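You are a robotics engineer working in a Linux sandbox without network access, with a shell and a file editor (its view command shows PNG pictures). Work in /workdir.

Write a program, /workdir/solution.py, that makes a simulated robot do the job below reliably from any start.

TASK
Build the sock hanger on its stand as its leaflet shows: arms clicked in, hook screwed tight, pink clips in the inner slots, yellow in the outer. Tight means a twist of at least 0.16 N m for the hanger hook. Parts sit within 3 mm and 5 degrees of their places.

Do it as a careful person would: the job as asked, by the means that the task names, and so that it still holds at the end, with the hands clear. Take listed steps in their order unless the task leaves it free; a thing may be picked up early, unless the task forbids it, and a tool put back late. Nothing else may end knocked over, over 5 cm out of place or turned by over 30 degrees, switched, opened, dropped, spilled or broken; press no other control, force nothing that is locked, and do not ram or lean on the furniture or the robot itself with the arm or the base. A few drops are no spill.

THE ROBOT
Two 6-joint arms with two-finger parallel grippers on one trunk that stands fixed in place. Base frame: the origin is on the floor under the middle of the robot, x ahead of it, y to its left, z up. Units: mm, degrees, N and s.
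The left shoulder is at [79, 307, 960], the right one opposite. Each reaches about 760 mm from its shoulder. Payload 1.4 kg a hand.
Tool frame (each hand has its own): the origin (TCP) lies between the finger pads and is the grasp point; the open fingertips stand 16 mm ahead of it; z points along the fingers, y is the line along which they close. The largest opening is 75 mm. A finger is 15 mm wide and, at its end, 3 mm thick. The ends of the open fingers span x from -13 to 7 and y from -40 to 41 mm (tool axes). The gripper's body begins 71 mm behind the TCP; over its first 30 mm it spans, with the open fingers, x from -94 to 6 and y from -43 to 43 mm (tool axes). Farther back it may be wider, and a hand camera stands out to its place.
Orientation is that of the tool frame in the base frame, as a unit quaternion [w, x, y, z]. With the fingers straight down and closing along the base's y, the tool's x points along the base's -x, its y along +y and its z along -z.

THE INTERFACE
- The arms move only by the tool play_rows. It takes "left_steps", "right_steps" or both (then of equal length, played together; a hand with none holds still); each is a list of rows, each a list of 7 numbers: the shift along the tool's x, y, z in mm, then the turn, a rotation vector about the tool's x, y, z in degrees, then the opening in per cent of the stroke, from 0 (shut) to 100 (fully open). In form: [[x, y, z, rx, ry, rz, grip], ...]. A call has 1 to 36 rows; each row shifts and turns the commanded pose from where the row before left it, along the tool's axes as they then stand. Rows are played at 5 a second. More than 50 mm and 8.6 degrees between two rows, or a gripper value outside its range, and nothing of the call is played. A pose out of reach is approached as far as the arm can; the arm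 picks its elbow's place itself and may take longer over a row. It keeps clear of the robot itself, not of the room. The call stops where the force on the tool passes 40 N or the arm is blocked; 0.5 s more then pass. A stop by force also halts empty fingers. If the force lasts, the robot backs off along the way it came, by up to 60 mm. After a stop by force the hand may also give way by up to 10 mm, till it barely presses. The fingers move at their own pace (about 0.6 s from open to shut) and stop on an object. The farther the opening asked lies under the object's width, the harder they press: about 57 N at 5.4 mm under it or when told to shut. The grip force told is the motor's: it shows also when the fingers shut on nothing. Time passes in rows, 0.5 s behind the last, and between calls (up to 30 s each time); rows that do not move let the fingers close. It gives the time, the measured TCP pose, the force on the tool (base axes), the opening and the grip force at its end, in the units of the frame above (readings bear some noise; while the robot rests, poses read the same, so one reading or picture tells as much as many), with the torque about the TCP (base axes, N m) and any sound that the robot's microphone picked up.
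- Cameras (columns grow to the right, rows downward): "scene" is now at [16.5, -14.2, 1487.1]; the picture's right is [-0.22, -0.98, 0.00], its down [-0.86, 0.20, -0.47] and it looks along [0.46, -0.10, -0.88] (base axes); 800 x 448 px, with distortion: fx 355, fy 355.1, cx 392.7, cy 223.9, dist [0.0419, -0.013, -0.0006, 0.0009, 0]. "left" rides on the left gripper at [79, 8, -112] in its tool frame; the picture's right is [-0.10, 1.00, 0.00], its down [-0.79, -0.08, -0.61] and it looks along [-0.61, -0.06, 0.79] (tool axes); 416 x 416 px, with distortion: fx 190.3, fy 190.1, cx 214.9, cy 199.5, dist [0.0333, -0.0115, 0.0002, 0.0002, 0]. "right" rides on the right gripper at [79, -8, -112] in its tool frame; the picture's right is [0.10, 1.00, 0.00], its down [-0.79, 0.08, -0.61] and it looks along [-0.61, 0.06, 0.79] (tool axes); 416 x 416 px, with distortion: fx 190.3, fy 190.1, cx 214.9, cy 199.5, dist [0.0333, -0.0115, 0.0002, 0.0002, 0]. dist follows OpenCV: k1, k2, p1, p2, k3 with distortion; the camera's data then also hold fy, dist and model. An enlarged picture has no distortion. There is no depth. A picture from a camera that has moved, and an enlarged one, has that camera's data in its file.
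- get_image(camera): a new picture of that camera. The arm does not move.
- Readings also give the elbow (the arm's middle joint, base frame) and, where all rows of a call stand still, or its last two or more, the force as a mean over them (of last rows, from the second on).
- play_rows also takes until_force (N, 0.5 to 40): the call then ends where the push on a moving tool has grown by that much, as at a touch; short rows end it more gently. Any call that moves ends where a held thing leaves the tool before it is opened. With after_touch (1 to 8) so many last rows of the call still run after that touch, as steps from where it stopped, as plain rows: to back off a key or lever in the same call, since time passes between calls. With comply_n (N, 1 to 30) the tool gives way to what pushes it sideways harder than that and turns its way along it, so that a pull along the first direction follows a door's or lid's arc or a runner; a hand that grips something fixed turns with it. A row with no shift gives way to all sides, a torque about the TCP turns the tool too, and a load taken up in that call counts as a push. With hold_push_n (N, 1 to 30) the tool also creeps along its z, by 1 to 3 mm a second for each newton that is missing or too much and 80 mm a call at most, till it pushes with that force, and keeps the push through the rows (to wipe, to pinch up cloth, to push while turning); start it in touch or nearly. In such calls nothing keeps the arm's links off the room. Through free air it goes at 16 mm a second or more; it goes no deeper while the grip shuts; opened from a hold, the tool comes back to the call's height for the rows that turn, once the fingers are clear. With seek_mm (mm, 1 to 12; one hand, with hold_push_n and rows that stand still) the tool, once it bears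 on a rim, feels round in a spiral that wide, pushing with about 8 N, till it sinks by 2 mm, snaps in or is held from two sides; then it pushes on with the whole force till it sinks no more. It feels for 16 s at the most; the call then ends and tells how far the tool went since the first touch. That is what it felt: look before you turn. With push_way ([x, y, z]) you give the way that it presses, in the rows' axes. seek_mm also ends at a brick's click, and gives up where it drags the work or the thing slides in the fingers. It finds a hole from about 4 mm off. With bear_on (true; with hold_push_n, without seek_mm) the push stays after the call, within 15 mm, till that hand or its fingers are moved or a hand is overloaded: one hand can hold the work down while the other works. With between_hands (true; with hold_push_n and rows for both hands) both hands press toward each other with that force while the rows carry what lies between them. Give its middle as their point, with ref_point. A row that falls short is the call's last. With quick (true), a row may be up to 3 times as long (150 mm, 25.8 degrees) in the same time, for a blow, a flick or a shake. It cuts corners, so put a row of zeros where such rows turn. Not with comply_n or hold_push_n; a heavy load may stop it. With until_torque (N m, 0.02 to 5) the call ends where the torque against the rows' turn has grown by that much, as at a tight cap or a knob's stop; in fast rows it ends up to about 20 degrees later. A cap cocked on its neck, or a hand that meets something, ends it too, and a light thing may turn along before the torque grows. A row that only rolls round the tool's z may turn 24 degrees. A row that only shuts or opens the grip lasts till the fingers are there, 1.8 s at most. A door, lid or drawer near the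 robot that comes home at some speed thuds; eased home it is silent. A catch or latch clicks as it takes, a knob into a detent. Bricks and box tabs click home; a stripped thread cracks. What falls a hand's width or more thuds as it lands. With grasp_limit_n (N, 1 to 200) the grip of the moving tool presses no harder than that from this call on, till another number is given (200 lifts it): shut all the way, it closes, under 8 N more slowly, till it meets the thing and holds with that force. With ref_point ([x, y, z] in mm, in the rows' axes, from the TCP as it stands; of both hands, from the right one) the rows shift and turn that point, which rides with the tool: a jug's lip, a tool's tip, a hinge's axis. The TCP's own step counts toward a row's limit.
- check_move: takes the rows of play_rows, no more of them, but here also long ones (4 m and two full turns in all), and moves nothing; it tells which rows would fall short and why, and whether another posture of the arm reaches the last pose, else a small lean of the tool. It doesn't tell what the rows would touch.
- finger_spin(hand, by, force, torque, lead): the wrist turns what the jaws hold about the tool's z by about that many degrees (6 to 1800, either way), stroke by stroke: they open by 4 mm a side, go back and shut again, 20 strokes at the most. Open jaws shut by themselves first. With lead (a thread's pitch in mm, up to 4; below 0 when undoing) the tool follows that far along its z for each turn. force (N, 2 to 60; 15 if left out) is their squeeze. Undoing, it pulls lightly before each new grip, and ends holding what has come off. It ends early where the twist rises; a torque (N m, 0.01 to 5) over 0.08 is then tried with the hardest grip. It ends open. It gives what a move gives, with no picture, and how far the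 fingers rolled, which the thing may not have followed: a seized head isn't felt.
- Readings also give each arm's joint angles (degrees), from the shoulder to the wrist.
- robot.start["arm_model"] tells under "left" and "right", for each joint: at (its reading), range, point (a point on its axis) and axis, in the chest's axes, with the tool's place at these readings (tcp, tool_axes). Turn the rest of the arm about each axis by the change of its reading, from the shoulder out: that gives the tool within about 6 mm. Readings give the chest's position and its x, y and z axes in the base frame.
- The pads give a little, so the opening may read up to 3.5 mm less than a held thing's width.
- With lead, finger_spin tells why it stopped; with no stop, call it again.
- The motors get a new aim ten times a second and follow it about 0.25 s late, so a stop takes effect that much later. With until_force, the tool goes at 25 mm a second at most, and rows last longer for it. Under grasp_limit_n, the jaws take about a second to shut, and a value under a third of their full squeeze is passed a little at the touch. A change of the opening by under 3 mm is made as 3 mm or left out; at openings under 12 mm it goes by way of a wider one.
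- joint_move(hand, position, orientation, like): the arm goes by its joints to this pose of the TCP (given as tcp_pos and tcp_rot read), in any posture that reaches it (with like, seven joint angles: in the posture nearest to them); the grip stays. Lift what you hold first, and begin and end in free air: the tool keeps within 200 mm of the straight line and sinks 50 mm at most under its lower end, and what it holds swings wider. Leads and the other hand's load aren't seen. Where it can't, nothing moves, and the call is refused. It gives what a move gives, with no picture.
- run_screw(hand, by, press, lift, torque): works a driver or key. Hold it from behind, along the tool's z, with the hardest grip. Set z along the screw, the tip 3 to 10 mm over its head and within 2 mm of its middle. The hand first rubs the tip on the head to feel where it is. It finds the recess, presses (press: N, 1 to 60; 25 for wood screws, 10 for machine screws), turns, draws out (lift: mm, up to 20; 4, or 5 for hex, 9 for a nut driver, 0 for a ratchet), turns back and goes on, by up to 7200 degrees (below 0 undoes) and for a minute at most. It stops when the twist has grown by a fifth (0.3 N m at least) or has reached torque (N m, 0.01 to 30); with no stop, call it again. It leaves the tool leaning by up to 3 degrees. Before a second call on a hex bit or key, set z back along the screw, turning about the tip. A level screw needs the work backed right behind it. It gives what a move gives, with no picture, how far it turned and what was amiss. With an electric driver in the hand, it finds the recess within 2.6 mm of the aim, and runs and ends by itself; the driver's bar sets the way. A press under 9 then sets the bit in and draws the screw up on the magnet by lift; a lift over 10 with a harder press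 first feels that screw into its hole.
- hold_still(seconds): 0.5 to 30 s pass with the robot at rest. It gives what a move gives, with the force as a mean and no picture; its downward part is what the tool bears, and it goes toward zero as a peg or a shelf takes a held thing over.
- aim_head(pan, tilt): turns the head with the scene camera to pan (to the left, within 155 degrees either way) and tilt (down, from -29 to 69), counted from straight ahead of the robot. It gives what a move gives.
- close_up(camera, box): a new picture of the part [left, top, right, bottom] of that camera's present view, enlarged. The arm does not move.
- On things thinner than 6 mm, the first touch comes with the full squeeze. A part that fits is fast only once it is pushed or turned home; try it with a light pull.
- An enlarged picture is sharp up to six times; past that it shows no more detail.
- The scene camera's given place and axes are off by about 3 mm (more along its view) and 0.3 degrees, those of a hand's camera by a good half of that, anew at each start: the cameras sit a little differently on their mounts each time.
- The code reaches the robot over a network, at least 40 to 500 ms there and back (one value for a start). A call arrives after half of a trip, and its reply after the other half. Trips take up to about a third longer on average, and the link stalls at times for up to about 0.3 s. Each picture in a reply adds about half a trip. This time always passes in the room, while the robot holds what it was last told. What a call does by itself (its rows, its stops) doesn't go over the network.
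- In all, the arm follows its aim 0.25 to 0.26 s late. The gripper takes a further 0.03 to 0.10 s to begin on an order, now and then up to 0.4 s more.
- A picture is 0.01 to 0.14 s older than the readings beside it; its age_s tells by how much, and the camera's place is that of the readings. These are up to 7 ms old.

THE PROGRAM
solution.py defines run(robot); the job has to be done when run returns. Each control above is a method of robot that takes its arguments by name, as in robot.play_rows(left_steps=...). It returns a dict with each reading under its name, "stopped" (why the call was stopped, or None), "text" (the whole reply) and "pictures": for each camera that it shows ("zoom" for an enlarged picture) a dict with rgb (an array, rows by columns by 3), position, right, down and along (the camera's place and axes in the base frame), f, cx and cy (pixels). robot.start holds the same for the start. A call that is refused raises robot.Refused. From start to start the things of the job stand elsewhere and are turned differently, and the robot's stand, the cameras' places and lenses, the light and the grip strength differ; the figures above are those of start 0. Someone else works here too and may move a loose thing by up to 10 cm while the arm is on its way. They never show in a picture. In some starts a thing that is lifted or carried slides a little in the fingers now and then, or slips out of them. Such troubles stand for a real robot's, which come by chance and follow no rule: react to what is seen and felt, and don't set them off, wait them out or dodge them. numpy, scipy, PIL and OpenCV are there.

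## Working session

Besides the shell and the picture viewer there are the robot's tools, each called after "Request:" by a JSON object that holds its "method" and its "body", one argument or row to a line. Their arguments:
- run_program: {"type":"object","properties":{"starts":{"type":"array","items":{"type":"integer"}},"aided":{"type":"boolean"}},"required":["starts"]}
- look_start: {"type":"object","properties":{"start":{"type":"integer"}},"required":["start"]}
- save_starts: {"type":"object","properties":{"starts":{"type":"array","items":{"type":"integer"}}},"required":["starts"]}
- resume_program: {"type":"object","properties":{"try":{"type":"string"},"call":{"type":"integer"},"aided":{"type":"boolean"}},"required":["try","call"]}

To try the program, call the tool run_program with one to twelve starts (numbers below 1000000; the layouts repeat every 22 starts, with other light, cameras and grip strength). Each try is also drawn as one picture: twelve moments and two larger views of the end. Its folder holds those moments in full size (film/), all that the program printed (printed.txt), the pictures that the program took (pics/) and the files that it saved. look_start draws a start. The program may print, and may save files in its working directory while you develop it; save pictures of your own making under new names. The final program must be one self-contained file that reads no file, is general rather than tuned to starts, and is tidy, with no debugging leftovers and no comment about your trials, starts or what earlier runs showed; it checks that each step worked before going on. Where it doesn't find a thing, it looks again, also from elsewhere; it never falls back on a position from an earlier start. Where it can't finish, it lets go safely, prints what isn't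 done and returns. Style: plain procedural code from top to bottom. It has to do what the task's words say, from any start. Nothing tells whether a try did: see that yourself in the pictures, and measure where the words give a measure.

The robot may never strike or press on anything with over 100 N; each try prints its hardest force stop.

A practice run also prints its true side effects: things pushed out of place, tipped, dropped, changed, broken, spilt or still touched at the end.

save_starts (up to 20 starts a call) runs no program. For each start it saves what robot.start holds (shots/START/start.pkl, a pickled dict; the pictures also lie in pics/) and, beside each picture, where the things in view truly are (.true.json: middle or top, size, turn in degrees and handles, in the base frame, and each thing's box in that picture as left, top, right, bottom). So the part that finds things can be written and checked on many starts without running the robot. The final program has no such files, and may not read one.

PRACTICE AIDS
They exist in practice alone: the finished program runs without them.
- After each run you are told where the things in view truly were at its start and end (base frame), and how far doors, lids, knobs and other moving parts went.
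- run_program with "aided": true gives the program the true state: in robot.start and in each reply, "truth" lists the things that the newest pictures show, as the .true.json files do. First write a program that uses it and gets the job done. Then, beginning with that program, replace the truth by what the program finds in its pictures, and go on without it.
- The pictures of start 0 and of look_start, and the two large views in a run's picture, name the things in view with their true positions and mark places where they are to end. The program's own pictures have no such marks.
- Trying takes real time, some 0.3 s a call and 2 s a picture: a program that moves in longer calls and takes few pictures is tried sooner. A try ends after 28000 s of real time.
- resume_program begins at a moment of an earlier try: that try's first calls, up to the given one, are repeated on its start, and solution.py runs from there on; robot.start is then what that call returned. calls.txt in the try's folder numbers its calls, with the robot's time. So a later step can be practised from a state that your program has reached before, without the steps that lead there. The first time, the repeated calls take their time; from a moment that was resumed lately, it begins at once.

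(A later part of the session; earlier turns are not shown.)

```bash
cd /workdir; cat src/55_world* src/60_survey* src/70_plan*
```

```text
# ---------------------------------------------------------------- what stands where
# A thing or a stop is a dict: kind, frame and site ("table", "hole", "pocket", "stud" or "slot").
# On the hanger it also has a name, and local: its frame in the hub's frame.

SLOT_RADIUS = dict(pink=76, yellow=125)
CELL, CORNER, MARGINS = 2.0, np.array([-100.0, -760.0]), (2, 6, 12, 20)


def hanger():
    return now["hub"] @ spin(now["twist"])


def on_hanger(kind, k, yaw=0):
    """The k-th place for a kind of part, with the part turned there by yaw."""
    site, place = dict(arm=("pocket", (0, 0, 0)), hook=("stud", (0, 0, 17.3))).get(kind) or ("slot", (SLOT_RADIUS[kind], 0, 9))
    local = spin(60 * k) @ spin(yaw, place)
    return dict(kind=kind, site=site, name=(kind, k), local=local, frame=hanger() @ local)


def frame_of(thing):
    return hanger() @ thing["local"] if "local" in thing else thing["frame"]


def points_of(thing):
    return apply(frame_of(thing), KIT[thing["kind"]]["bulk"])


def hanger_points():
    hung = list(now["built"].values()) + [thing for thing in now["things"] if "local" in thing]
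    return np.vstack([apply(hanger(), HUB_POINTS)] + [points_of(thing) for thing in hung])


def reliefs(*without):
    """Maps of how high things stand, with every thing widened by each of the margins."""
    things = [dict(kind="block", frame=now["block"])] + now["things"] + list(now["built"].values())
    points = np.vstack([now["clutter"], apply(hanger(), HUB_POINTS)]
                       + [points_of(thing) for thing in things if not any(thing is other for other in without)])
    points = points[np.argsort(points[:, 2])]
    relief = np.full((560, 760), TABLE, np.float32)
    relief[cells(points)] = points[:, 2].clip(TABLE)
    relief[:105, 200:560] = 1400
    return np.array([cv2.dilate(relief, disc(int(margin / CELL))) for margin in MARGINS])


def cells(points):
    index = ((points[..., :2] - CORNER) / CELL).astype(int)
    return index[..., 0].clip(0, 559), index[..., 1].clip(0, 759)


@functools.lru_cache(None)
def hand_points(width):
    """Points on the hand's skin, those of the fingertips first, and how many these are."""
    parts = hand_parts(width)
    tips = np.vstack([skin(corners[:8], 4.5) for corners in parts[:2]])
    others = np.vstack([skin(corners, gap) for corners, gap in zip(parts, (11, 11, 14, 28, 11, 14))])
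    return np.vstack([tips, others[others[:, 2] < -11]]).astype(np.float32), len(tips)


def room(hand, tools, width, maps, load=()):
    """For each pose: 0 if the hand or its load touches something, up to 3 if all is well clear."""
    points, tips = hand_points(round(width))
    points = np.vstack([points, np.reshape(load, (-1, 3))]).astype(np.float32)
    points = points @ tools[:, :3, :3].transpose(0, 2, 1).astype(np.float32) + tools[:, None, :3, 3].astype(np.float32)
    q = np.radians(joints_for(hand, tools))
    swing, pitch = -SIDE[hand] * q[:, 0], q[:, 1:4].sum(1) - np.pi
    ahead = np.c_[np.cos(swing) * np.cos(pitch), np.sin(swing) * np.cos(pitch), -np.sin(pitch)]
    wrist = (tools @ inv(FLANGE))[:, :3, 3]
    points = np.concatenate([points, np.stack([wrist + ahead * d - 35 * UP for d in (40, 70, 100)], 1)], 1)
    where_, height = cells(points), points[..., 2]
    gaps = [height - relief[where_] for relief in maps]
    above_table = height[:, tips:].min(1) - TABLE
    return np.sum([(gaps[k][:, :tips].min(1) > -2.5) & (gaps[k + 1][:, tips:].min(1) > MARGINS[k + 1] - 3)
                   & (above_table > 5) for k in range(3)], axis=0)


def effort(hand, tools, width, maps, lift=20, side=None):
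    """How awkward each pose is, with the way there from above and from the side; infinite where it cannot be had."""
    ways = [tools] if side is None else [tools, pose(side) @ tools]
    spare = np.min([reserve(hand, way) for way in ways + [raised(ways[-1], lift)]], axis=0)
    rows, cost = np.flatnonzero(spare > 3), np.full(len(tools), np.inf)
    if len(rows):
        space = np.min([room(hand, way[rows], width, maps) for way in ways], axis=0)
        cost[rows] = (np.maximum(0, 25 - spare[rows]) / 11) ** 2 + np.array([np.inf, 4, 1, 0])[space]
    return cost


def easiest(tools, width, maps, extra=0):
    """The hand and the index of the least awkward of some poses."""
    cost = np.array([effort(hand, tools, width, maps) + extra for hand in HANDS])
    if cost.min() == np.inf:
        raise Trouble("no hand has room there")
    return HANDS[cost.min(1).argmin()], cost.min(0).argmin()


def from_hub(frame):
    return size(frame[:2, 3] - now["hub"][:2, 3])


def built_shape():
    """The hub with the roots of its arms, in the hub's frame."""
    root = ARM[0][ARM[0][:, 0] < 62], ARM[1]
    return joined(HUB, *[placed(root, spin(60 * k)) for kind, k in now["built"] if kind == "arm"])


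def around(frame, *without):
    """The solids of what may hide a frame: hub, hook, block and the parts near it."""
    near = [thing for thing in now["things"] + list(now["built"].values()) if not any(thing is it for it in without)
            and (thing["site"] == "stud" or np.linalg.norm(points_of(thing)[::9] - frame[:3, 3], axis=1).min() < 45)]
    shapes = [placed(KIT[thing["kind"]]["shape"], frame_of(thing)) for thing in near]
    return joined(placed(BLOCK, now["block"]), placed(HUB, hanger()), *shapes)[1]


# ---------------------------------------------------------------- finding the things on the table

def panorama():
    """One sharp picture of the table, put together from nine enlarged ones."""
    lens = now["lens"]["scene"]
    whole = dict(f=4 * lens["f"], cx=1120.0, cy=460.0, rgb=np.zeros((1240, 2240, 3), np.uint8))
    for u, v in itertools.product((-192, 0, 192), (-64, 40, 144)):
        u, v = int(u + lens["cx"]), int(v + lens["cy"])
        tile = now["robot"].close_up(camera="scene", box=[u - 100, v - 56, u + 100, v + 56])["pictures"]["zoom"]
        spots = np.indices((20, 10)).T.reshape(-1, 2) * 40 + 20
        same = pixels(now["overview"], rays(tile, spots)).astype(int)
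        gain = np.median((now["overview"]["rgb"][same[:, 1], same[:, 0]] + 1.0) / (tile["rgb"][spots[:, 1], spots[:, 0]] + 1.0), 0)
        k = whole["f"] / tile["f"]
        fit_in = np.array([[k, 0, whole["cx"] - k * tile["cx"]], [0, k, whole["cy"] - k * tile["cy"]]])
        cv2.warpAffine((tile["rgb"] * gain).clip(0, 255).astype(np.uint8), fit_in, (2240, 1240), whole["rgb"],
                       borderMode=cv2.BORDER_TRANSPARENT)
    return whole


def ramp(value, low, high):
    return np.clip((value - low) / (high - low), 0, 1)


def tints(rgb):
    """For each colour of the kit, how plainly each pixel has it."""
    hue, rich, bright = cv2.split(cv2.cvtColor(rgb.astype(np.float32) / now["white"], cv2.COLOR_RGB2HSV))
    plain = ramp(rich * bright, 0.07, 0.14) * ramp(rich, 0.25, 0.4)
    return dict(arm=plain * ramp(abs(hue - 186), 30, 18), pink=plain * ramp(abs(hue - 332), 28, 18),
                yellow=plain * ramp(abs(hue - 50), 13, 9), wood=plain * ramp(abs(hue - 25), 20, 14),
                hook=ramp(bright, 0.45, 0.65) * ramp(rich, 0.3, 0.2))


def shrunk(picture, times):
    return dict(f=picture["f"] / times, cx=(picture["cx"] + 0.5) / times - 0.5, cy=(picture["cy"] + 0.5) / times - 0.5,
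                rgb=cv2.resize(picture["rgb"], None, fx=1 / times, fy=1 / times, interpolation=cv2.INTER_AREA))


def cropped(picture, points, margin):
    spots = pixels(picture, apply(inv(now["scene"]), points))
    (u0, v0), (u1, v1) = np.maximum(spots.min(0) - margin, 0).astype(int), (spots.max(0) + margin).astype(int)
    return dict(f=picture["f"], cx=picture["cx"] - u0, cy=picture["cy"] - v0, rgb=picture["rgb"][v0:v1, u0:u1])


def stamp(picture, points, grow=0):
    """Marks where points of the base frame show in a scene picture."""
    mark = np.zeros(picture["rgb"].shape[:2], np.float32)
    u, v = np.round(pixels(picture, apply(inv(now["scene"]), points))).astype(int).T
    mark[v.clip(0, mark.shape[0] - 1), u.clip(0, mark.shape[1] - 1)] = 1
    return cv2.dilate(mark, np.ones((2 * grow + 1,) * 2))


def best_matches(small, tint, spot, bulk, rests, reach, step):
    """Lays a thing's outline, at each rest and turn, over the colour near a spot; the best come first."""
    matches, to_camera = [], inv(now["scene"])
    n = reach + int(np.ptp(bulk, axis=0).max() / 2) + 8
    u0, v0 = np.array(spot, int)
    patch = np.pad(tint, n)[v0:v0 + 2 * n + 1, u0:u0 + 2 * n + 1]
    for k, rest in enumerate(rests):
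        points = apply(rest, bulk)
        level = TABLE + points[:, 2].mean()
        here = on_level(small, now["scene"], [spot], level)[0]
        for yaw in range(0, 360, step):
            ground = spin(yaw, (*here[:2], TABLE))
            spots = np.round(pixels(small, apply(to_camera @ ground, points))).astype(int)
            corner = spots.min(0) - 4
            inside = np.zeros(np.ptp(spots, axis=0)[::-1] + 9, np.float32)
            inside[spots[:, 1] - corner[1], spots[:, 0] - corner[0]] = 1
            around = cv2.dilate(inside, np.ones((7, 7))) - inside
            merit = cv2.matchTemplate(patch, inside / inside.sum() - around / around.sum(), cv2.TM_CCORR)
            middle = np.array([u0, v0]) - n - corner
            v, u = np.indices(merit.shape)
            merit[np.hypot(u + middle[0], v + middle[1]) > reach] = -1
            v, u = np.unravel_index(merit.argmax(), merit.shape)
            there = on_level(small, now["scene"], [spot + middle + (u, v)], level)[0]
            matches.append((merit.max(), k, pose(there - here) @ ground))
    return sorted(matches, key=lambda match: -match[0])


def disc(radius):
    return cv2.getStructuringElement(cv2.MORPH_ELLIPSE, (2 * radius + 1,) * 2)


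def standing_out(tint, blur):
    return cv2.GaussianBlur(tint, (0, 0), blur) - 1.3 * cv2.GaussianBlur(tint, (0, 0), 3 * blur)


def best_fit(picture, kind, matches, step):
    """Tries the good matches, one for each rest and rough turn, on the sharp picture's edges."""
    tried, best = [], (0, 0.0, None)
    for merit, k, ground in matches:
        yaw = bearing(ground[:3, 0])
        if merit > max(0.3, matches[0][0] - 0.15) and all(k != j or abs(wrap(yaw - other)) > 2.5 * step for j, other in tried):
            tried.append((k, yaw))
            shape = placed(KIT[kind]["shape"], KIT[kind]["rests"][k])
            fit = search(cropped(picture, apply(ground, shape[0][:, :3]), 30), shape,
                         [inv(now["scene"]) @ ground @ spin(step * d) for d in (0, -0.4, 0.4)], 4, give=(5, 5, 0.01, 0.7, 0.7, 5))
            best = max(best, (fit["share"] + 0.3 * merit, fit["share"], now["scene"] @ fit["view"] @ KIT[kind]["rests"][k]),
                       key=lambda entry: entry[0])
            if len(tried) > 9 or best[1] < 0.35 and len(tried) > 3:
                break
    return best[1:]


def find_lying(picture, small, tint, area, kind, wanted):
    """The frames of up to so many things of a kind that lie in an area, wherever its colour stands out."""
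    bulk, rests = KIT[kind]["bulk"], KIT[kind]["rests"]
    blur, reach, step = dict(arm=(4, 32, 8), hook=(5, 14, 15), block=(16, 70, 4)).get(kind, (3, 22, 10))
    seeds, found, misses = standing_out(tint, blur) * area, [], 0
    while len(found) < wanted and misses < 15 and seeds.max() > 0.12:
        seed = np.array(np.unravel_index(seeds.argmax(), seeds.shape)[::-1])
        _, k, ground = best_matches(small, tint, seed, bulk, rests[:2], reach, step)[0]
        spot = pixels(small, apply(inv(now["scene"]) @ ground @ rests[k], KIT[kind]["middle"]))[0]
        spot = np.round(spot).clip(0, np.array(tint.shape[::-1]) - 1)
        share, frame = best_fit(picture, kind, best_matches(small, tint, spot, bulk, rests, 9, step), step)
        if share > 0.6:
            found.append(frame)
            tint = tint * (1 - stamp(small, apply(frame, bulk), 2))
            seeds = np.minimum(seeds, standing_out(tint, blur))
        else:
            misses += 1
            cv2.circle(seeds, tuple(map(int, seed)), reach // 2 + 6, 0, -1)
    return found


def find_standing(small, tint, block, unseen):
    """Which clips stand in which holes of the block: the choice that best explains the colours."""
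    bulk = KIT["pink"]["bulk"]
    frames = sorted((block @ hole for hole in HOLES), key=lambda f: -size(f[:3, 3] - now["scene"][:3, 3]))
    marks = np.array([stamp(small, apply(f, bulk[bulk[:, 2] > -50])) > 0 for f in frames])
    area = marks.any(0) & (unseen == 0)
    seen, marks = np.c_[tint["pink"][area], tint["yellow"][area]], marks[:, area]
    looks, kinds = {None: (0, 0), "pink": (1, 0), "yellow": (0, 1)}, [None] * len(frames)

    def misfit(choice):
        drawn = np.zeros_like(seen)
        for mark, kind in zip(marks, choice):
            drawn[mark & bool(kind)] = looks[kind]
        return ((drawn - seen) ** 2).sum()

    for i in list(range(len(frames)))[::-1] * 3:
        kinds[i] = min(looks, key=lambda kind: misfit(kinds[:i] + [kind] + kinds[i + 1:]))
    return [dict(kind=kind, frame=frame, site="hole") for kind, frame in zip(kinds, frames) if kind]


def find_leaflet(small, white, places):
    """Where the leaflet shows, and points on its face: it is the large white patch nearest to the hub."""
    large = cv2.morphologyEx(cv2.morphologyEx((white > 0.5).astype(np.uint8), cv2.MORPH_CLOSE, disc(5)), cv2.MORPH_OPEN, disc(14))
    away = np.linalg.norm(places - now["hub"][:3, 3], axis=2)
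    labels = cv2.connectedComponents(large * (away < 450))[1]
    if not labels.any():
        return large * 0, np.zeros((0, 3))
    patch = labels == labels.flat[np.where(labels > 0, away, np.inf).argmin()]
    hull = cv2.convexHull(cv2.findNonZero(patch.astype(np.uint8)))[:, 0]
    corners, wall = places[hull[:, 1], hull[:, 0]], []
    for a, b in zip(corners, np.roll(corners, -1, 0)):
        back = np.cross(b - a, UP) / max(size(b - a), 1e-6)
        if size(b - a) > 60 and back @ unit((a + b) / 2 - now["hub"][:3, 3]) > 0.3:
            wall += [p + (0.3 * back + UP) * h for p in np.linspace(a, b, int(size(b - a) / 12)) for h in range(0, 260, 12)]
    return cv2.fillConvexPoly(large * 0, hull, 1), np.array(wall).reshape(-1, 3)


def check_hanger(picture):
    """Notes the hanger's twist, and forgets the parts that are no longer seen on it."""
    def fit(shape, frames, cover, give):
        return search(cropped(picture, apply(frames[0], shape[0][:, :3]), 60), shape, [inv(now["scene"]) @ f for f in frames], 2,
                      [part @ now["scene"] for part in cover], give)

    whole = joined(HUB, *[placed(ARM, thing["local"]) for thing in now["built"].values() if thing["kind"] == "arm"])
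    hub = fit(whole, [now["hub"] @ spin(turn) for turn in np.arange(-9, 8, 1.5)], (), (1, 1, 0.1, 0.5, 0.5, 2))
    if hub["share"] < 0.45:
        raise Trouble("the hanger is not seen on its stand")
    now["twist"] = between(now["hub"], now["scene"] @ hub["view"])[5]
    for thing in [thing for thing in now["things"] if "local" in thing] + list(now["built"].values()):
        frames = [frame_of(thing) @ spin(turn) for turn in (range(0, 360, 15) if thing["kind"] == "hook" else (0,))]
        seen = fit(KIT[thing["kind"]]["shape"], frames, around(frames[0], thing), (1.5, 1.5, 1, 1, 1, 3))
        print("   check", thing["name"], round(seen["share"], 2), seen["count"], between(frames[0], now["scene"] @ seen["view"]))
        if seen["share"] < 0.4:
            now["built"].pop(thing["name"], None)
            now["things"] = [other for other in now["things"] if other is not thing]
        elif thing["kind"] == "hook":
            thing["local"] = thing["local"] @ spin(bearing((inv(frames[0]) @ now["scene"] @ seen["view"])[:3, 0]))


def survey():
    """Looks over the table anew: what is in its place, where the other parts are and what else is in the way."""
    for hand in HANDS:
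        park(hand)
    picture = panorama()
    if now["built"]:
        check_hanger(picture)
    small = shrunk(picture, 3)
    tint = tints(small["rgb"])
    height, width = tint["arm"].shape
    places = on_level(small, now["scene"], np.indices((width, height)).T.reshape(-1, 2), TABLE).reshape(height, width, 3)
    hanger = stamp(small, hanger_points(), 2)
    leaflet, wall = find_leaflet(small, tint["hook"] * (1 - hanger), places)
    area = (np.linalg.norm(places - now["hub"][:3, 3], axis=2) < 560) * (places[..., 0] > 130)
    blocks = find_lying(picture, small, (tint["wood"] + tint["pink"] + tint["yellow"]) * (1 - hanger), area, "block", 1)
    if not blocks:
        raise Trouble("the block of clips was not found")
    now["block"], things = blocks[0], find_standing(small, tint, blocks[0], hanger)
    things += [thing for thing in now["things"] if "local" in thing]
    known = np.maximum(hanger, stamp(small, np.vstack([hanger_points()] + [points_of(thing) for thing in things]), 2))
    for kind, count in COUNTS.items():
        missing = count - sum(thing["kind"] == kind for thing in things + list(now["built"].values()))
        frames = find_lying(picture, small, tint[kind] * (1 - known), area * (1 - leaflet), kind, missing)
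        things += [dict(kind=kind, frame=frame, site="table") for frame in frames]
    known = np.maximum(known, stamp(small, apply(now["block"], KIT["block"]["bulk"]), 3))
    v, u = np.nonzero(cv2.morphologyEx(tint["wood"] * (1 - known) * (1 - leaflet) * area, cv2.MORPH_OPEN, disc(1)) > 0.5)
    now["things"], now["clutter"] = things, np.vstack([wall, on_level(small, now["scene"], np.c_[u, v], TABLE + 15)])
    now["seen"] += [apply(frame_of(thing), KIT[thing["kind"]]["middle"])[:2] for thing in things]


# ---------------------------------------------------------------- choosing hand, grip and way

HOP = 7.0
ROLLS = (0, 3, -3, 5, -5, 7, -7, 9, -9)


def slot_way(stop):
    """The direction in which a slot is open."""
    return (hanger() @ spin(60 * stop["name"][1]))[:3, :3] @ (0, -1, 0)


def efforts(stop, maps, picking):
    """For each hand and grip, how awkward it is to hold a part at a stop."""
    kit, frame = KIT[stop["kind"]], frame_of(stop)
    tools = frame @ kit["grips"]
    usable = kit["fine"] & (abs(tools[..., 2, 1]) < 0.2) & (tools[..., 2, 2] < (-0.62 if stop["site"] == "stud" else -0.49))
    if stop["site"] == "pocket":
        usable &= (TILTS >= -10) & (TILTS <= 55)
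    lift = dict(slot=75, hole=90).get(stop["site"], 20)
    side = slot_way(stop) * 26 + 6 * UP if stop["site"] == "slot" else None
    width = kit["wide"] if picking or stop["site"] != "pocket" else 20
    cost = np.full((2, *usable.shape), np.inf)
    for i, hand in enumerate(HANDS):
        cost[i][usable] = effort(hand, tools[usable], width, maps, lift, side)
        for turn in (-20, -40, -60) if stop["site"] == "stud" else ():
            cost[i][usable] = np.maximum(cost[i][usable], effort(hand, frame @ spin(turn) @ kit["grips"][usable], width, maps))
    for hand, tool in now["shunned"]:
        near = (np.linalg.norm(tools[..., :3, 3] - tool[:3, 3], axis=-1) < 15) & ((tools[..., :3, :3] * tool[:3, :3]).sum((-1, -2)) > 2.9)
        cost[HANDS.index(hand)] += 6 * near
    return cost + stop.get("strain", 0)


def tipped(cost):
    """Efforts for setting the hook down on a slant, from which it drops upright."""
    padded = np.pad(cost, ((0, 0), (0, 0), (6, 6)), constant_values=np.inf)
    return np.array([padded[..., 6 + k:6 + k + cost.shape[2]] + (k / 3) ** 2 for k in range(-6, 7)])


def free_spots(maps):
    """Some spots of the bare table, near the hub or among the places where parts have lain."""
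    grid = np.stack(np.meshgrid(np.arange(240, 700, 20), np.arange(-400, 420, 20), [TABLE]), -1).reshape(-1, 3)
    hull = ConvexHull(np.vstack([now["seen"], now["hub"][:2, 3] + circle(250, 16)])).equations
    free = cv2.distanceTransform((maps[0] <= TABLE).astype(np.uint8), cv2.DIST_L2, 3)[cells(grid)] * CELL
    free = np.minimum(free, 90) * ((grid[:, :2] @ hull[:, :2].T + hull[:, 2]).max(1) < 0) - grid[:, 0] / 25
    free[np.linalg.norm((grid - now["hub"][:3, 3])[:, :2], axis=1) < 175] = 0
    spots = []
    while len(spots) < 10 and free.max() > 12:
        spots.append(grid[free.argmax()])
        free[np.linalg.norm(grid - spots[-1], axis=1) < 70] = 0
    return spots


def way_stops(kind, things, maps):
    """Stops where one of the things can be set down, to be taken anew with another grip or hand."""
    stops = []
    if kind in SLOT_RADIUS:
        taken = list(now["built"]) + [thing.get("name") for thing in now["things"]]
        stops += [on_hanger(kind, k, yaw) for k in range(6) if (kind, k) not in taken for yaw in range(0, 360, 20)]
    if any(thing["site"] == "table" for thing in things):
        rests = KIT[kind]["rests"][1:2] if kind == "arm" else KIT[kind]["rests"]
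        frames = [spin(yaw, spot) @ rest for spot in free_spots(maps) for rest in rests for yaw in range(0, 360, 20)]
        stops += [dict(kind=kind, site="table", frame=frame) for frame in frames
                  if maps[2][cells(apply(frame, KIT[kind]["points"]))].max() <= TABLE]
    return stops


def askew(stop, roll):
    """A pocket entered with the arm rolled a little, which its play allows and which gains reach."""
    local = stop["local"] @ pose((0, 0, -9), (roll, 0, 0)) @ pose((0, 0, 9))
    return dict(stop, local=local, frame=hanger() @ local, strain=abs(roll) * 0.7)


def open_goals(kind):
    """The free places for a kind of part; each is a list of stops that are all equally right."""
    free = [k for k in range(COUNTS[kind]) if (kind, k) not in now["built"]]
    if kind == "arm" and 3 < len(free) < 6:
        free = [k for k in free if ("arm", (k + 2) % 6) in now["built"] or ("arm", (k + 4) % 6) in now["built"]]
    if kind == "arm":
        return [[askew(on_hanger(kind, k), roll) for roll in ROLLS] for k in free]
    return [[on_hanger(kind, k, yaw) for yaw in range(0, 360, 20 if kind == "hook" else 180)] for k in free]


def choose(kind, aside=False):
    """The next move of a part: the thing, the hand, the grip, the stop and the slant at which to let go there.

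    The most awkward place is served first, by way of up to two other stops if need be or if it is to go aside."""
    things = [thing for thing in now["things"] if thing["kind"] == kind]
    things = [thing for thing in things if thing["site"] == "slot"][:1] or things
    if not things:
        raise Trouble("no further %s was found" % kind)
    habit = ((abs(TILTS) - 25) / 45) ** 2 + 0.5 * (TILTS < 0)
    picks = np.array([efforts(thing, reliefs(thing), True) + habit for thing in things])
    overhung = np.reshape([from_hub(frame_of(thing)) < 190 for thing in things], (-1, 1, 1, 1))
    maps, routes, stops = reliefs(*things[:len(things) == 1]), [], None
    for goal in open_goals(kind):
        ends = np.array([efforts(stop, maps, False) for stop in goal])
        options, onward = goal, ends
        if aside or (picks + ends.min(0)).min() > HOP:
            if stops is None:
                stops = way_stops(kind, things, maps)
                takes = np.array([efforts(stop, maps, True) for stop in stops]).reshape(-1, *ends.shape[1:])
                leaves = np.array([tipped(c).min(0) if slanting(stop) else c for stop, c in zip(stops, takes)]).reshape(takes.shape)
            for _ in range(2):
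                worth = HOP + (takes + habit + onward.min(0)).min((1, 2, 3))
                options = goal + [dict(stop, bound=goal[0]["name"]) for stop in stops]
                onward = np.concatenate([ends, leaves + worth[:, None, None, None]])
            onward[:len(goal)] += 1000 * aside
        total = picks + onward.min(0)
        i, *grip = np.unravel_index((total - 5 * overhung).argmin(), total.shape)
        stop = options[onward[(slice(None), *grip)].argmin()]
        slant = 5 * (tipped(efforts(stop, maps, True))[(slice(None), *grip)].argmin() - 6) if slanting(stop) else 0
        urge = total.min() + 1000 * (things[i].get("bound") == goal[0]["name"])
        if urge < np.inf:
            routes.append((urge, things[i], HANDS[grip[0]], KIT[kind]["grips"][grip[1], grip[2]], stop, slant))
        now["log"] = now.get("log", []) + [round(float(total.min()), 1)]
    if not routes:
        raise Trouble("no way was found to bring a %s to its place" % kind)
    return max(routes, key=lambda route: route[0])[1:]


def slanting(stop):
    return stop["kind"] == "hook" and stop["site"] == "table" and lean(stop["frame"]) < 10
```

```bash
cd /workdir; cat src/75_carry*; cat exp/common.py
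```

```text
# ---------------------------------------------------------------- taking and carrying
# now["holding"] tells the hand, the kind of part and, as "held", its frame in the tool's frame.

def load_of(hand):
    holding = now["holding"]
    return apply(holding["held"], KIT[holding["kind"]]["points"]) if holding and holding["hand"] == hand else ()


def travel(hand, target):
    """Up, across at the lowest height that is well clear, and down to the target."""
    start, maps, errors = where(hand), reliefs(), now["errors"][hand]
    base, width, load = footing(hand, errors), max(opening(hand), now["width"][hand]), load_of(hand)

    def hoisted(tool, height):
        q = joints_for(hand, inv(base) @ raised(tool, max(0, height - tool[2, 3])), 509)
        return q.clip(JOINT_LOW + 2 + errors[:6], JOINT_HIGH - 2 + errors[:6])

    def crowding(path):
        return np.array([1000, 20, 4, 0])[room(hand, path, width, maps, load)].sum()

    up, down, paths, climb = [start], [target], [], 0
    for height in np.arange(min(start[2, 3], target[2, 3]), 1070, 20):
        ends = np.array([hoisted(start, height), hoisted(target, height)])
        across = np.array([base @ links(hand, q)[-1] for q in np.linspace(*ends, int(np.ptp(ends, axis=0).max() / 2.5) + 2)])
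        if height > start[2, 3]:
            up, climb = up + [across[0]], climb + crowding(across[:1])
        if height > target[2, 3]:
            down, climb = [across[-1]] + down, climb + crowding(across[-1:])
        cost = crowding(raised(across, -12)) / 2
        paths.append((climb + cost + height / 20, up[::-2][::-1], across[::-2][::-1], down[::-2][::-1]))
        if cost == 0:
            break
    for leg in min(paths, key=lambda path: path[0])[1:]:
        if size(between(where(hand), leg[-1])) > 2 and not move(hand, *leg):
            raise Trouble("the %s hand met something on its way" % hand)


def parked(hand):
    return size(where(hand)[:3, 3] - rest_pose(hand)[:3, 3]) < 40


def park(hand):
    if not parked(hand):
        travel(hand, rest_pose(hand))


def approach(hand, target, width):
    """Takes the other hand out of the way and this one, opened so wide, to the target."""
    park(HANDS[hand == "left"])
    now["width"][hand] = width
    travel(hand, target)


def focus_of(kind):
    return column(oblong(15, 90, -12, 9), -10, 9) if kind == "arm" else None


def colour_of(fit):
    """Whether a fitted clip is pink or yellow."""
    rgb = fit["picture"]["rgb"]
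    points = apply(fit["view"], KIT["pink"]["points"])
    u, v = np.round(pixels(fit["picture"], points[~hidden(points, np.zeros(3), fit["cover"], 1.0)])).astype(int).T
    shades = (rgb[v.clip(0, len(rgb) - 1), u.clip(0, len(rgb) - 1)] + 1.0) / now["white"]
    red, green, blue = np.median(shades[np.argsort(shades.min(1) / shades[:, 0])[:len(shades) // 2 + 1]], axis=0)
    return "yellow" if green - blue > 0.15 * red else "pink"


def find(hand, thing, frame, reach):
    """Where the hand's camera sees a thing that should be within reach (mm) of a frame."""
    kind, upright = thing["kind"], thing["site"] in ("hole", "slot")
    pivot = apply(frame, KIT[kind]["spot"])
    turns = (0,) if reach < 5 or upright else (0, -4, 4) if kind == "arm" else (0, -10, 10)
    fit = sight(hand, KIT[kind]["shape"], [swung(frame, pivot, turn) for turn in turns], reach,
                (4, 4, 1, 1, 1, 0.2) if upright else (4, 4, 3, 2, 2, 4), around(frame, thing), focus_of(kind))
    if fit["share"] < 0.55 or kind in SLOT_RADIUS and colour_of(fit) != kind:
        raise Trouble("the %s part is not where it was seen" % kind)
    return fit["frame"]


def grips_part(hand, kind):
    return -4 < opening(hand) - KIT[kind]["thick"] < 1.5


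def in_hand(wide=False):
    """Sees anew how the held part sits in the fingers; if it has slid, it is sought more widely."""
    hand, kind, held = (now["holding"][key] for key in ("hand", "kind", "held"))
    if not grips_part(hand, kind):
        raise Trouble("the %s part has slipped" % kind)
    pad, turns = pose((0, 0, 12)), (0, -7, 7, -15, 15, -25, 25) if wide else (0,)
    guesses = [where(hand) @ pad @ pose(turn=(0, turn, 0)) @ inv(pad) @ held for turn in turns]
    give = np.array([1, 1, 1, 1, 1, 0.1 if kind in SLOT_RADIUS else 1.5]) * (3 if wide else 1.5)
    fit = sight(hand, KIT[kind]["shape"], guesses, 8 if wide else 3, give, (), focus_of(kind))
    if fit["share"] < (0.45 if wide else 0.6):
        if wide:
            raise Trouble("the %s part is not seen in the fingers" % kind)
        return in_hand(True)
    now["holding"]["held"] = inv(where(hand)) @ fit["frame"]
    return fit["frame"]


def over_table(tool, width, level):
    """The pose, lifted if need be so that the fingertips stay clear of the table's level."""
    return raised(tool, max(0, level + 1.5 - apply(tool, hand_points(width)[0])[:, 2].min()))


def pick(thing, hand, grip):
    """Takes a thing, guided by the hand's camera, and lifts it clear."""
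    kind, frame = thing["kind"], frame_of(thing)
    approach(hand, raised(frame @ grip, 35), KIT[kind]["wide"])
    frame = find(hand, thing, frame, 12)
    for height in (12, 0):
        level = apply(frame, KIT[kind]["bulk"])[:, 2].min() if thing["site"] == "table" else TABLE
        tool = over_table(frame @ grip, KIT[kind]["wide"], level)
        if not move(hand, raised(tool, height), pace=10):
            raise Trouble("the fingers met something beside the %s part" % kind)
        frame = find(hand, thing, frame, 3) if height else frame
    settle(hand, tool, 0.8, 3)
    set_width(hand, 0)
    if thing["site"] == "slot":
        way_out = [raised(tool, 5), pose(slot_way(thing) * 29) @ raised(tool, 5)]
    else:
        way_out = [raised(tool, 20), raised(tool, 40)]
    if not (grips_part(hand, kind) and all(move(hand, step, pace=8, rest=0) for step in way_out)):
        raise Trouble("the fingers did not get the %s part" % kind)
    now["things"] = [it for it in now["things"] if it is not thing]
    now["holding"] = dict(hand=hand, kind=kind, held=inv(tool) @ frame)
    in_hand(True)


def unload(hand):
    """Eases off until the tool no longer presses down."""
    for _ in range(6):
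        if force(hand)[2] < 4:
            break
        play(hand, [np.r_[where(hand)[2, :3] * force(hand)[2] / 4, 0, 0, 0]] * 3)


def release(hand, width, height=35):
    """Opens the fingers and lifts the hand straight off."""
    set_width(hand, width)
    now["holding"] = None
    move(hand, raised(where(hand), height), pace=12)


def lay_down(hand):
    """Lays what the hand holds, as flat as it can, on a free spot of the table."""
    maps, load = reliefs(), load_of(hand)
    bulk = np.vstack([load, hand_points(30)[0]])
    tools = [tool_pose(spot, heading, tilt) for spot in free_spots(maps)[:5] for heading in range(-90, 91, 30) for tilt in range(-30, 61, 5)]
    tools = np.array([raised(tool, TABLE + 2 - apply(tool, bulk)[:, 2].min()) for tool in tools])
    cost = [apply(tool, load.mean(0))[2] + 100 * (maps[3][cells(apply(tool, load))].max() > TABLE) for tool in tools]
    tool = tools[(cost + effort(hand, tools, 64, maps)).argmin()]
    travel(hand, raised(tool, 30))
    move(hand, tool, pace=6)
    unload(hand)
    release(hand, KIT[now["holding"]["kind"]]["wide"])


def free_hands():
    """Sets down what is held and takes both hands out of the way."""
    for hand in HANDS:
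        if not parked(hand):
            unload(hand)
            if now["holding"] and now["holding"]["hand"] == hand and opening(hand) > 2.5:
                lay_down(hand)
            else:
                release(hand, now["width"][hand] or opening(hand) + 20, 25)
            park(hand)
import pickle,os,time,traceback
np.set_printoptions(precision=2,suppress=True,linewidth=170)
_log=open('log.txt','w');_print=print
def print(*a):
    _print(*a,file=_log);_log.flush()
def extra(r):
    return [l for l in r['text'].split('\n') if l and not l.startswith(('left_','right_','clock','chest','head','left joints','right joints','stops so far'))]
def show(h,tag='',T=None):
    r=now['reply'];W=where(h)
    print(tag,h[0],'t',r['clock'],W[:3,3],'' if T is None else np.r_[W[:3,3]-T[:3,3],rotvec(W@inv(T))],'F',force(h),'op',opening(h),r['stopped'] or '',extra(r) or '')
def save(name):
    pickle.dump({k:v for k,v in now.items() if k!='robot'},open(name+'.pkl','wb'))
def load(robot,name):
    now.update(pickle.load(open(name,'rb')));now.update(robot=Counted(robot),reply=robot.start);_calls[0]=int(name[-8:-4])
def snap(cam,P,r,tag=''):
    C=eye_of(cam);pts=apply(inv(C),np.array(P,float)+np.vstack([np.eye(3),-np.eye(3)])*r)
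    return close_up(cam,pts,2)
def draw(p,m,X,cover=(),scale=2,im=None,col=(255,0,0)):
    if im is None:im=cv2.resize(p['rgb'],None,fx=scale,fy=scale,interpolation=cv2.INTER_CUBIC)
    for u in in_sight(p,m,X,cover)[1]:
        cv2.circle(im,tuple(int(v) for v in((u+.5)*scale-.5)*16),12,col,-1,cv2.LINE_AA,4)
    return im
_sight=sight;_n=[0];_calls=[0]
class Counted:
    def __init__(s,r):s.r=r;s.start=r.start;s.Refused=r.Refused
    def __getattr__(s,k):
        f=getattr(s.r,k)
        def g(**a):
            _calls[0]+=1;return f(**a)
        return g
def sight(camera,shape,guesses,reach,give,cover=(),focus=None):
    import sys
    f=_sight(camera,shape,guesses,reach,give,cover,focus);_n[0]+=1
    if 'picture' in f:
        im=draw(f['picture'],shape,f['view'],f['cover'],1.5);cv2.putText(im,f"{_n[0]} {f['share']:.2f} {f['count']}",(5,30),0,1,(0,255,0),2)
        cv2.imwrite(f'fit{_n[0]:03d}.jpg',im[:,:,::-1],[1,80])
    print('   fit',_n[0],sys._getframe(1).f_code.co_name,camera[0],round(f['share'],2),f['count'],between(guesses[0],f['frame']))
    return f
_play=play
def play(hand,steps,**o):
    import sys
    d=_play(hand,steps,**o);r=now['reply']
    if r['stopped'] or extra(r) or 'hold_push_n' in o or abs(force(hand)).max()>16:show(hand,'   play#%d %s %s'%(_calls[0],sys._getframe(2).f_code.co_name,o.get('hold_push_n','')))
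    return d
_choose=choose
def choose(*a):
    save('at%04d'%_calls[0]);print('--- call',_calls[0],'real',round(time.time()-_t0))
    return _choose(*a)
_settle=settle
def settle(hand,target,*a):
    c=_calls[0];_settle(hand,target,*a);m=between(where(hand),target)
    if size(m[:3])>1.2:print('   settle',_calls[0]-c,m,round(reserve(hand,target)))
_survey=survey
def survey():
    _survey();print('survey',[(t['kind'],t['frame'][:3,3].round().tolist(),round(lean(t['frame']))) for t in now['things'] if t['site']=='table'],sum(t['site']=='hole' for t in now['things']),'built',len(now['built']),'twist',round(now['twist'],1))
_panorama=panorama
def panorama():
    p=_panorama();cv2.imwrite('pano%04d.jpg'%_calls[0],p['rgb'][:,:,::-1],[1,95]);save('sv%04d'%_calls[0]);return p
_run=run;_t0=time.time()
def run(robot):
    try:
        (main if 'main' in globals() else lambda r:_run(Counted(r)))(robot)
    except Exception:
        t=traceback.format_exc();print(t);_print(t[-130:])
    _print([l[8:60].strip() for l in open('log.txt') if l.startswith(('SETBACK','LEFT'))]);_print('calls',_calls[0],'real',round(time.time()-_t0),'built',len(now.get('built',())))
```

```bash
cd /workdir; cat src/80_build*
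```

```text
# ---------------------------------------------------------------- putting parts in their places

def aim(frame):
    """The tool's pose that brings the held part to a frame."""
    tool = frame @ inv(now["holding"]["held"])
    if reserve(now["holding"]["hand"], tool) < -4:
        raise Trouble("the part sits so in the fingers that its place is out of reach")
    return tool


def downward(hand):
    return [float(v) for v in -where(hand)[2, :3]]


def see_hub(hand, cover=(), turns=(0,)):
    """Where the hand's camera sees the hub; its twist on the stand is noted."""
    for turns, reach, enough in ((turns, 5, 0.66), ((0, -4, 4, -8, 8, -13), 10, 0.55)):
        fit = sight(hand, built_shape(), [hanger() @ spin(turn) for turn in turns], reach, (3, 3, 2, 0.7, 0.7, 4), cover, HUB[0][::9, :3])
        if fit["share"] > enough:
            now["twist"] = between(now["hub"], fit["frame"])[5]
            return fit["frame"]
    raise Trouble("the hand's camera does not make out the hub")


def onto_table(hand, stop, slant):
    """Sets the held part down on the table."""
    kind = stop["kind"]

    def tool():
        pivot = stop["frame"] @ inv(now["holding"]["held"]) @ pose((0, 0, 12))
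        frame = pivot @ pose(turn=(0, -slant, 0)) @ inv(pivot) @ stop["frame"]
        return over_table(aim(raised(frame, TABLE - apply(frame, KIT[kind]["bulk"])[:, 2].min())), KIT[kind]["wide"], TABLE)

    travel(hand, raised(tool(), 30))
    in_hand()
    move(hand, raised(tool(), 8), pace=10)
    move(hand, raised(tool(), -0.5), pace=3)
    unload(hand)
    release(hand, KIT[kind]["wide"])
    now["things"].append(stop)
    stop["frame"] = find(hand, stop, stop["frame"], 15)


def press(hand, *pushes):
    """Presses down with one force after the other, and tells whether a click was heard."""
    for push in pushes:
        play(hand, [np.zeros(6)] * 8, hold_push_n=push, push_way=downward(hand))
        if "snap" in now["reply"]["text"] or "click" in now["reply"]["text"]:
            return True
    return False


def press_with_fingertips(arm):
    """Presses on the root of an arm that stands loose in its pocket."""
    ways = [(heading, tilt) for heading in range(0, 360, 15) for tilt in range(10, 55, 10)]
    pokes = np.array([arm["local"] @ tool_pose((25, 0, 9), heading, tilt) @ pose((-5.5, 0, -16)) for heading, tilt in ways])
    hand, i = easiest(raised(hanger() @ pokes, 2), 0, reliefs(), [np.sin(np.radians(heading)) ** 2 + (tilt / 40) ** 2 for heading, tilt in ways])
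    approach(hand, raised(hanger() @ pokes[i], 20), 0)
    tool = see_hub(hand) @ pokes[i]
    settle(hand, raised(tool, 9))
    heard = press(hand, 10, 26, 30)
    unload(hand)
    move(hand, raised(tool, 30), pace=12)
    return heard


def into_pocket(hand, stop):
    """Lines an arm's peg up with its pocket, lowers it in and presses it home."""
    travel(hand, raised(aim(stop["frame"]), 22))
    for _ in range(5):
        for height in (14.5, 12):
            hub = see_hub(hand, placed(ARM, in_hand())[1])
            tool = aim(hub @ stop["local"])
            settle(hand, raised(tool, height), 0.5)
        move(hand, raised(tool, 7), raised(tool, 0), pace=2.5)
        show(hand, "down", tool)
        heard = press(hand, 10)
        if where(hand)[2, 3] - tool[2, 3] < 3:
            break
        unload(hand)
        move(hand, raised(tool, 18), pace=6)
    else:
        raise Trouble("an arm does not enter its pocket")
    heard = heard or press(hand, 26, 30)
    unload(hand)
    release(hand, 20)
    arm = now["built"][stop["name"]] = on_hanger(*stop["name"])
    if not (heard or press_with_fingertips(arm) or press_with_fingertips(arm)):
        raise Trouble("an arm does not click in")


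def see_slot(hand, stop, cover):
    """Where the hand's camera sees the hanger, judged by the arm that holds a slot."""
    k, radius = stop["name"][1], SLOT_RADIUS[stop["kind"]]
    frame = hanger() @ spin(60 * k)
    cover = cover + around(frame @ pose((100, 0, 9)), now["built"]["arm", k], stop)
    for turns in ((0,), (0, -3, 3, -6, 6)):
        fit = sight(hand, ARM, [frame @ spin(turn) for turn in turns], 6, (3, 3, 2, 1, 1, 1.5), cover, column(oblong(45, 136, -12, 9), 0, 9))
        if fit["share"] > 0.6:
            now["twist"] += np.degrees(apply(inv(frame) @ fit["frame"], (radius, 0, 9))[1] / radius) * 0.8
            return fit["frame"] @ spin(-60 * k)
    raise Trouble("the hand's camera does not make out an arm's slot")


def into_slot(hand, stop):
    """Slides a clip's stem into its slot from the side, lets its head down on the arm and checks its seat."""
    def tool(hub, out, up):
        return pose(slot_way(stop) * out + UP * up) @ aim(hub @ stop["local"])

    outside = tool(hanger(), 29, 7)
    travel(hand, outside)
    try:
        for out in (21, 15):
            hub = see_slot(hand, stop, placed(CLIP, in_hand())[1])
            settle(hand, tool(hub, out, 6), 0.6)
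        if not all(move(hand, tool(hub, out, up), pace=3) for out, up in ((7, 6), (-2, 5), (-1.5, 0.5))):
            raise Trouble("a clip met something on its way into the slot")
    except Trouble:
        move(hand, outside, pace=5)
        raise
    release(hand, 26, 25)
    now["things"].append(stop)
    hub = see_slot(hand, stop, placed(CLIP, hub @ stop["local"])[1])
    fit = sight(hand, CLIP, [hub @ stop["local"]], 5, (3, 3, 0.3, 1.5, 1.5, 2), around(hub @ stop["local"], stop))
    miss = between(hub @ stop["local"], fit["frame"])
    print("seat", miss, (hub @ stop["local"])[:3, :3] @ miss[:3] @ slot_way(stop), round(fit["share"], 2), now["twist"])
    if fit["share"] < 0.5:
        raise Trouble("a clip is not seen in its slot")
    if size(miss[:2]) > 2.5 or size(miss[3:]) > 6:
        stop["local"] = inv(hub) @ fit["frame"]
    elif "bound" not in stop:
        now["built"][stop["name"]] = now["things"].pop()


def heading_of(tool):
    return bearing(tool[:3, 1]) - 90


def onto_stud(hand, stop):
    """Sets the hook on the stud and starts its thread under a light push."""
    travel(hand, raised(aim(stop["frame"]), 22))
    for height in (10, 6):
        hub = see_hub(hand, placed(HOOK, in_hand())[1])
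        tool = aim(hub @ stop["local"])
        settle(hand, raised(tool, height), 0.5)
    move(hand, raised(tool, -1), pace=2)
    swings = np.array([swung(tool, hub[:3, 3], angle) for angle in range(10, 130, 10)])
    wind(hand, 10 * np.append(np.isinf(effort(hand, swings, 64, reliefs())), True).argmax(), hold_push_n=4, push_way=downward(hand))
    unload(hand)
    yaw = bearing((inv(hanger()) @ where(hand) @ now["holding"]["held"])[:3, 0])
    now["built"][stop["name"]], now["tight"] = on_hanger("hook", 0, yaw), 0
    release(hand, 66, 20)


def collar_grip(height, heading, tilt):
    return tool_pose(now["hub"][:3, 3] + UP * (height + 10), heading, tilt) @ pose((0, 0, -12))


def screwing_grip():
    """The hand, the tilt and the range of headings that give the longest strokes at the stud."""
    headings, maps, best = np.arange(-150, 151, 5), reliefs(now["built"]["hook", 0]), (0,)
    for hand, tilt in itertools.product(HANDS, range(30, 55, 5)):
        free = effort(hand, np.array([collar_grip(10, heading, tilt) for heading in headings]), 66, maps, 8) < 2.5
        for run in np.split(np.arange(len(free)), np.flatnonzero(np.diff(free)) + 1):
            if free[run[0]]:
                best = max(best, (min(5 * len(run), 150) - tilt / 2, hand, tilt, headings[run[0]], headings[run[-1]]))
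    if best[0] < 60:
        raise Trouble("no hand has room to turn the hook")
    return best[1:]


def see_hook(hand, turned):
    """How the hook stands on the stud after it was turned so far: its bearing and its height over the hub."""
    hook = now["built"]["hook", 0]
    yaw, height = bearing(frame_of(hook)[:3, 0]) - turned, hook["local"][2, 3] - turned * 1.25 / 360
    hub = see_hub(hand, placed(HOOK, spin(yaw, now["hub"][:3, 3] + UP * height))[1], (0, -4, 4))
    guess = hub @ spin(yaw - bearing(hub[:3, 0]), UP * height)
    fit = sight(hand, HOOK, [guess @ spin(turn) for turn in (0, -12, 12)], 2, (0.3, 0.3, 2, 0.3, 0.3, 8))
    if fit["share"] < 0.5:
        raise Trouble("the hook is not seen on the stud")
    yaw, height = bearing(fit["frame"][:3, 0]), height + np.clip(between(guess, fit["frame"])[2], -1.5, 1.5) * 0.6
    hook["local"] = spin(yaw - bearing(hanger()[:3, 0]), UP * height)
    return yaw, height


def screw_tight():
    """Turns the hook stroke by stroke. The hub gives on its stand like a spring, so its twist shows the torque."""
    hand, tilt, last, first = screwing_grip()
    print("screwing", hand, tilt, last, first)
    approach(hand, raised(collar_grip(now["built"]["hook", 0]["local"][2, 3], first, tilt), 25), 66)
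    (yaw, height), heading, twists = see_hook(hand, 0), first, []
    for stroke in range(60):
        start = min(range(first, last, -5), key=lambda a: max(45, abs(wrap(yaw - a, 180))))
        if not move(hand, *[collar_grip(height, a, tilt) for a in np.linspace(heading, start, int(abs(start - heading) / 6) + 2)]):
            raise Trouble("the hand met something at the hook")
        set_width(hand, 0)
        if not grips_part(hand, "hook"):
            raise Trouble("the fingers do not get the hook's collar")
        heading = heading_of(where(hand))
        for _ in range(40):
            if heading < last + 4 or now["tight"] > 1:
                break
            step = 150 if height > 11.4 else 30 if height > 10.6 else 12 if now["twist"] > -7.5 else 6
            wind(hand, min(heading - last, step), until_torque=0.3)
            turned = wrap(heading - heading_of(where(hand)))
            heading, (yaw, height) = heading - turned, see_hook(hand, turned)
            twists.append(now["twist"])
            now["tight"] += now["twist"] < max(-11, min(-9.5, np.median(twists) - 3.8)) and height < 10.8
            print("stroke", stroke, round(heading), round(yaw), round(height, 2), round(now["twist"], 1), now["reply"][hand + "_ft_torque"][2], now["reply"]["stopped"])
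        if now["tight"] > 1:
            wind(hand, now["twist"] - 1)
            release(hand, 66, 25)
            now["twist"] = 0
            return see_hook(hand, 0)
        set_width(hand, 66, 3)
    raise Trouble("the hook does not get tight")


def straighten():
    """Nudges the hanger, by one of its arms, back to the middle of its play on the stand."""
    straddles = np.array([spin(60 * k) @ pinch((100, 0, 8.3), 180, tilt) for k in range(6) for tilt in range(15, 45, 5)])
    hand, i = easiest(hanger() @ straddles, 32, reliefs())
    approach(hand, raised(hanger() @ straddles[i], 25), 32)
    for _ in range(4):
        hub = see_hub(hand, placed(HOOK, frame_of(now["built"]["hook", 0]))[1], (0, -2, 2))
        print("straighten", now["twist"])
        move(hand, hub @ straddles[i], pace=8)
        if abs(now["twist"]) < 0.8:
            break
        move(hand, hub @ spin(-now["twist"] - 5.7 * np.sign(now["twist"])) @ straddles[i], pace=4)
        now["twist"] = 0
    release(hand, 32, 30)


# ---------------------------------------------------------------- making room for the hanger

SWEEP = np.array([rot((0, 0, 60 * k + turn)) @ (radius, 0, 0) for k in range(6) for turn in range(-17, 10, 2) for radius in (100, 120, 137)])


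def clearance(block):
    """How far the block keeps from where arms and hanging clips will be."""
    x, y, _ = apply(inv(block) @ now["hub"], SWEEP).T
    return np.maximum(x * np.sign(x.mean()) - 40, abs(y) - 130).min()


def pushed(block, spot, way):
    """Where the block slides when a fingertip pushes a spot of its side by a short way (base axes)."""
    way = (way @ block[:3, :3])[:2]
    shift = (72 ** 2 * way + spot * (spot @ way)) / (72 ** 2 + spot @ spot)
    return block @ spin(np.degrees(spot[0] * shift[1] - spot[1] * shift[0]) / 72 ** 2, (*shift, 0))


def plan_push(home):
    """The push that clears the hanger and leaves the block nearest to its home: hand, first pose and way."""
    block, maps, pushes = now["block"], reliefs(), []
    rim = np.array([(x, y, 0) for x in (-48, 48) for y in range(-138, 139, 6)] + [(x, y, 0) for x in range(-48, 49, 6) for y in (-138, 138)])
    sides = [((40 * s, y), (-s, 0, 0)) for s in (1, -1) for y in range(-110, 111, 10)]
    for spot, way in sides + [((x, 130 * s), (0, -s, 0)) for s in (1, -1) for x in (-20, 0, 20)]:
        way, moved = block[:3, :3] @ way, block
        for distance in range(5, 100, 5):
            moved = pushed(moved, np.array(spot), 5 * way)
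            points, off = apply(moved, rim), between(home, moved)
            fresh = (abs(apply(inv(block), points)[:, :2]) - (46, 136)).max(1) > 0
            if abs(off[5]) > 25 or maps[0][cells(points[fresh])].max(initial=0) > TABLE:
                break
            if clearance(moved) > clearance(block) + 2:
                pushes.append((max(0, 6 - clearance(moved)) * 2 + size(off[:2]) / 2 + abs(off[5]) / 3, spot, way, distance, moved))
    tips = np.array([tool_pose((0, 0, 0), heading, tilt) @ pose((0, 0, -13)) for heading in range(-150, 151, 15) for tilt in range(0, 55, 10)])
    best = (np.inf,)
    for cost, spot, way, distance, moved in sorted(pushes, key=lambda push: push[0]):
        if cost < best[0]:
            firsts = pose(apply(block, (*spot, 15)) - 17 * way) @ tips
            for hand in HANDS:
                ends = pose(way * distance) @ firsts
                total = cost + 2 * effort(hand, firsts, 0, maps, 60)
                total[(reserve(hand, pose(12 * way) @ ends) < 5) | (room(hand, block @ inv(moved) @ ends, 0, maps) < 2)] = np.inf
                best = min(best, (total.min(), hand, firsts[total.argmin()], way * (distance + 11)), key=lambda push: push[0])
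    return best[1:]


def clear_block():
    """Pushes the block of clips aside, as little as will do, if it stands under the hanger."""
    home = now["block"]
    for _ in range(5):
        print("block", round(clearance(now["block"]), 1), between(home, now["block"])[[0, 1, 5]])
        push = plan_push(home) if clearance(now["block"]) < 1 else ()
        if not push:
            break
        hand, first, way = push
        approach(hand, raised(first, 25), 0)
        if move(hand, first, pace=10):
            move(hand, pose(way) @ first, pace=5)
        move(hand, pose(-10 * unit(way)) @ where(hand), pose(-10 * unit(way) + 100 * UP) @ where(hand), pace=20)
        survey()


# ---------------------------------------------------------------- the job

def bring(kind, aside=False):
    """Takes a part to its place or to a stop on the way there. A grip that fails is shunned from then on."""
    now["moves"] += 1
    if now["moves"] > 70:
        raise Trouble("the parts do not reach their places")
    thing, hand, grip, stop, slant = choose(kind, aside)
    print(now["reply"]["clock"], kind, thing["site"], frame_of(thing)[:3, 3].round(), hand, "->", stop["site"], stop.get("name"), "via" * ("bound" in stop), stop.get("strain") or "", round(heading_of(stop["frame"] @ grip)), round(180 - lean(stop["frame"] @ grip)), now.pop("log"))
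    now["shunned"].append((hand, frame_of(thing) @ grip))
    pick(thing, hand, grip)
    now["shunned"][-1] = (hand, stop["frame"] @ grip)
    if stop["site"] == "table":
        onto_table(hand, stop, slant)
    else:
        dict(pocket=into_pocket, stud=onto_stud, slot=into_slot)[stop["site"]](hand, stop)
    now["shunned"].pop()


def left_to_do():
    missing = {kind: sum((kind, k) not in now["built"] for k in range(count)) for kind, count in COUNTS.items()}
    return ["%d %s part(s) not in place" % (n, kind) for kind, n in missing.items() if n] + ["hook not tight"] * int(now["tight"] < 2)


def build():
    """The leaflet's steps in their order, as far as they are still open."""
    clear_block()
    if not now["built"] and any(thing["kind"] == "hook" and from_hub(thing["frame"]) < 170 for thing in now["things"]):
        bring("hook", aside=True)
    for kind in COUNTS:
        while open_goals(kind):
            bring(kind)
        if kind == "hook" and now["tight"] < 2:
            screw_tight()
    if abs(now["twist"]) > 0.8:
        straighten()


def run(robot):
    get_ready(robot)
    job()


def job():
    setbacks = []
    while len(setbacks) < 15 and setbacks.count(len(now["built"])) < 6:
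        try:
            free_hands()
            survey()
            if not left_to_do():
                break
            build()
        except Trouble as trouble:
            print("SETBACK", trouble)
            setbacks.append(len(now["built"]))
    free_hands()
    print("LEFT", left_to_do())
```

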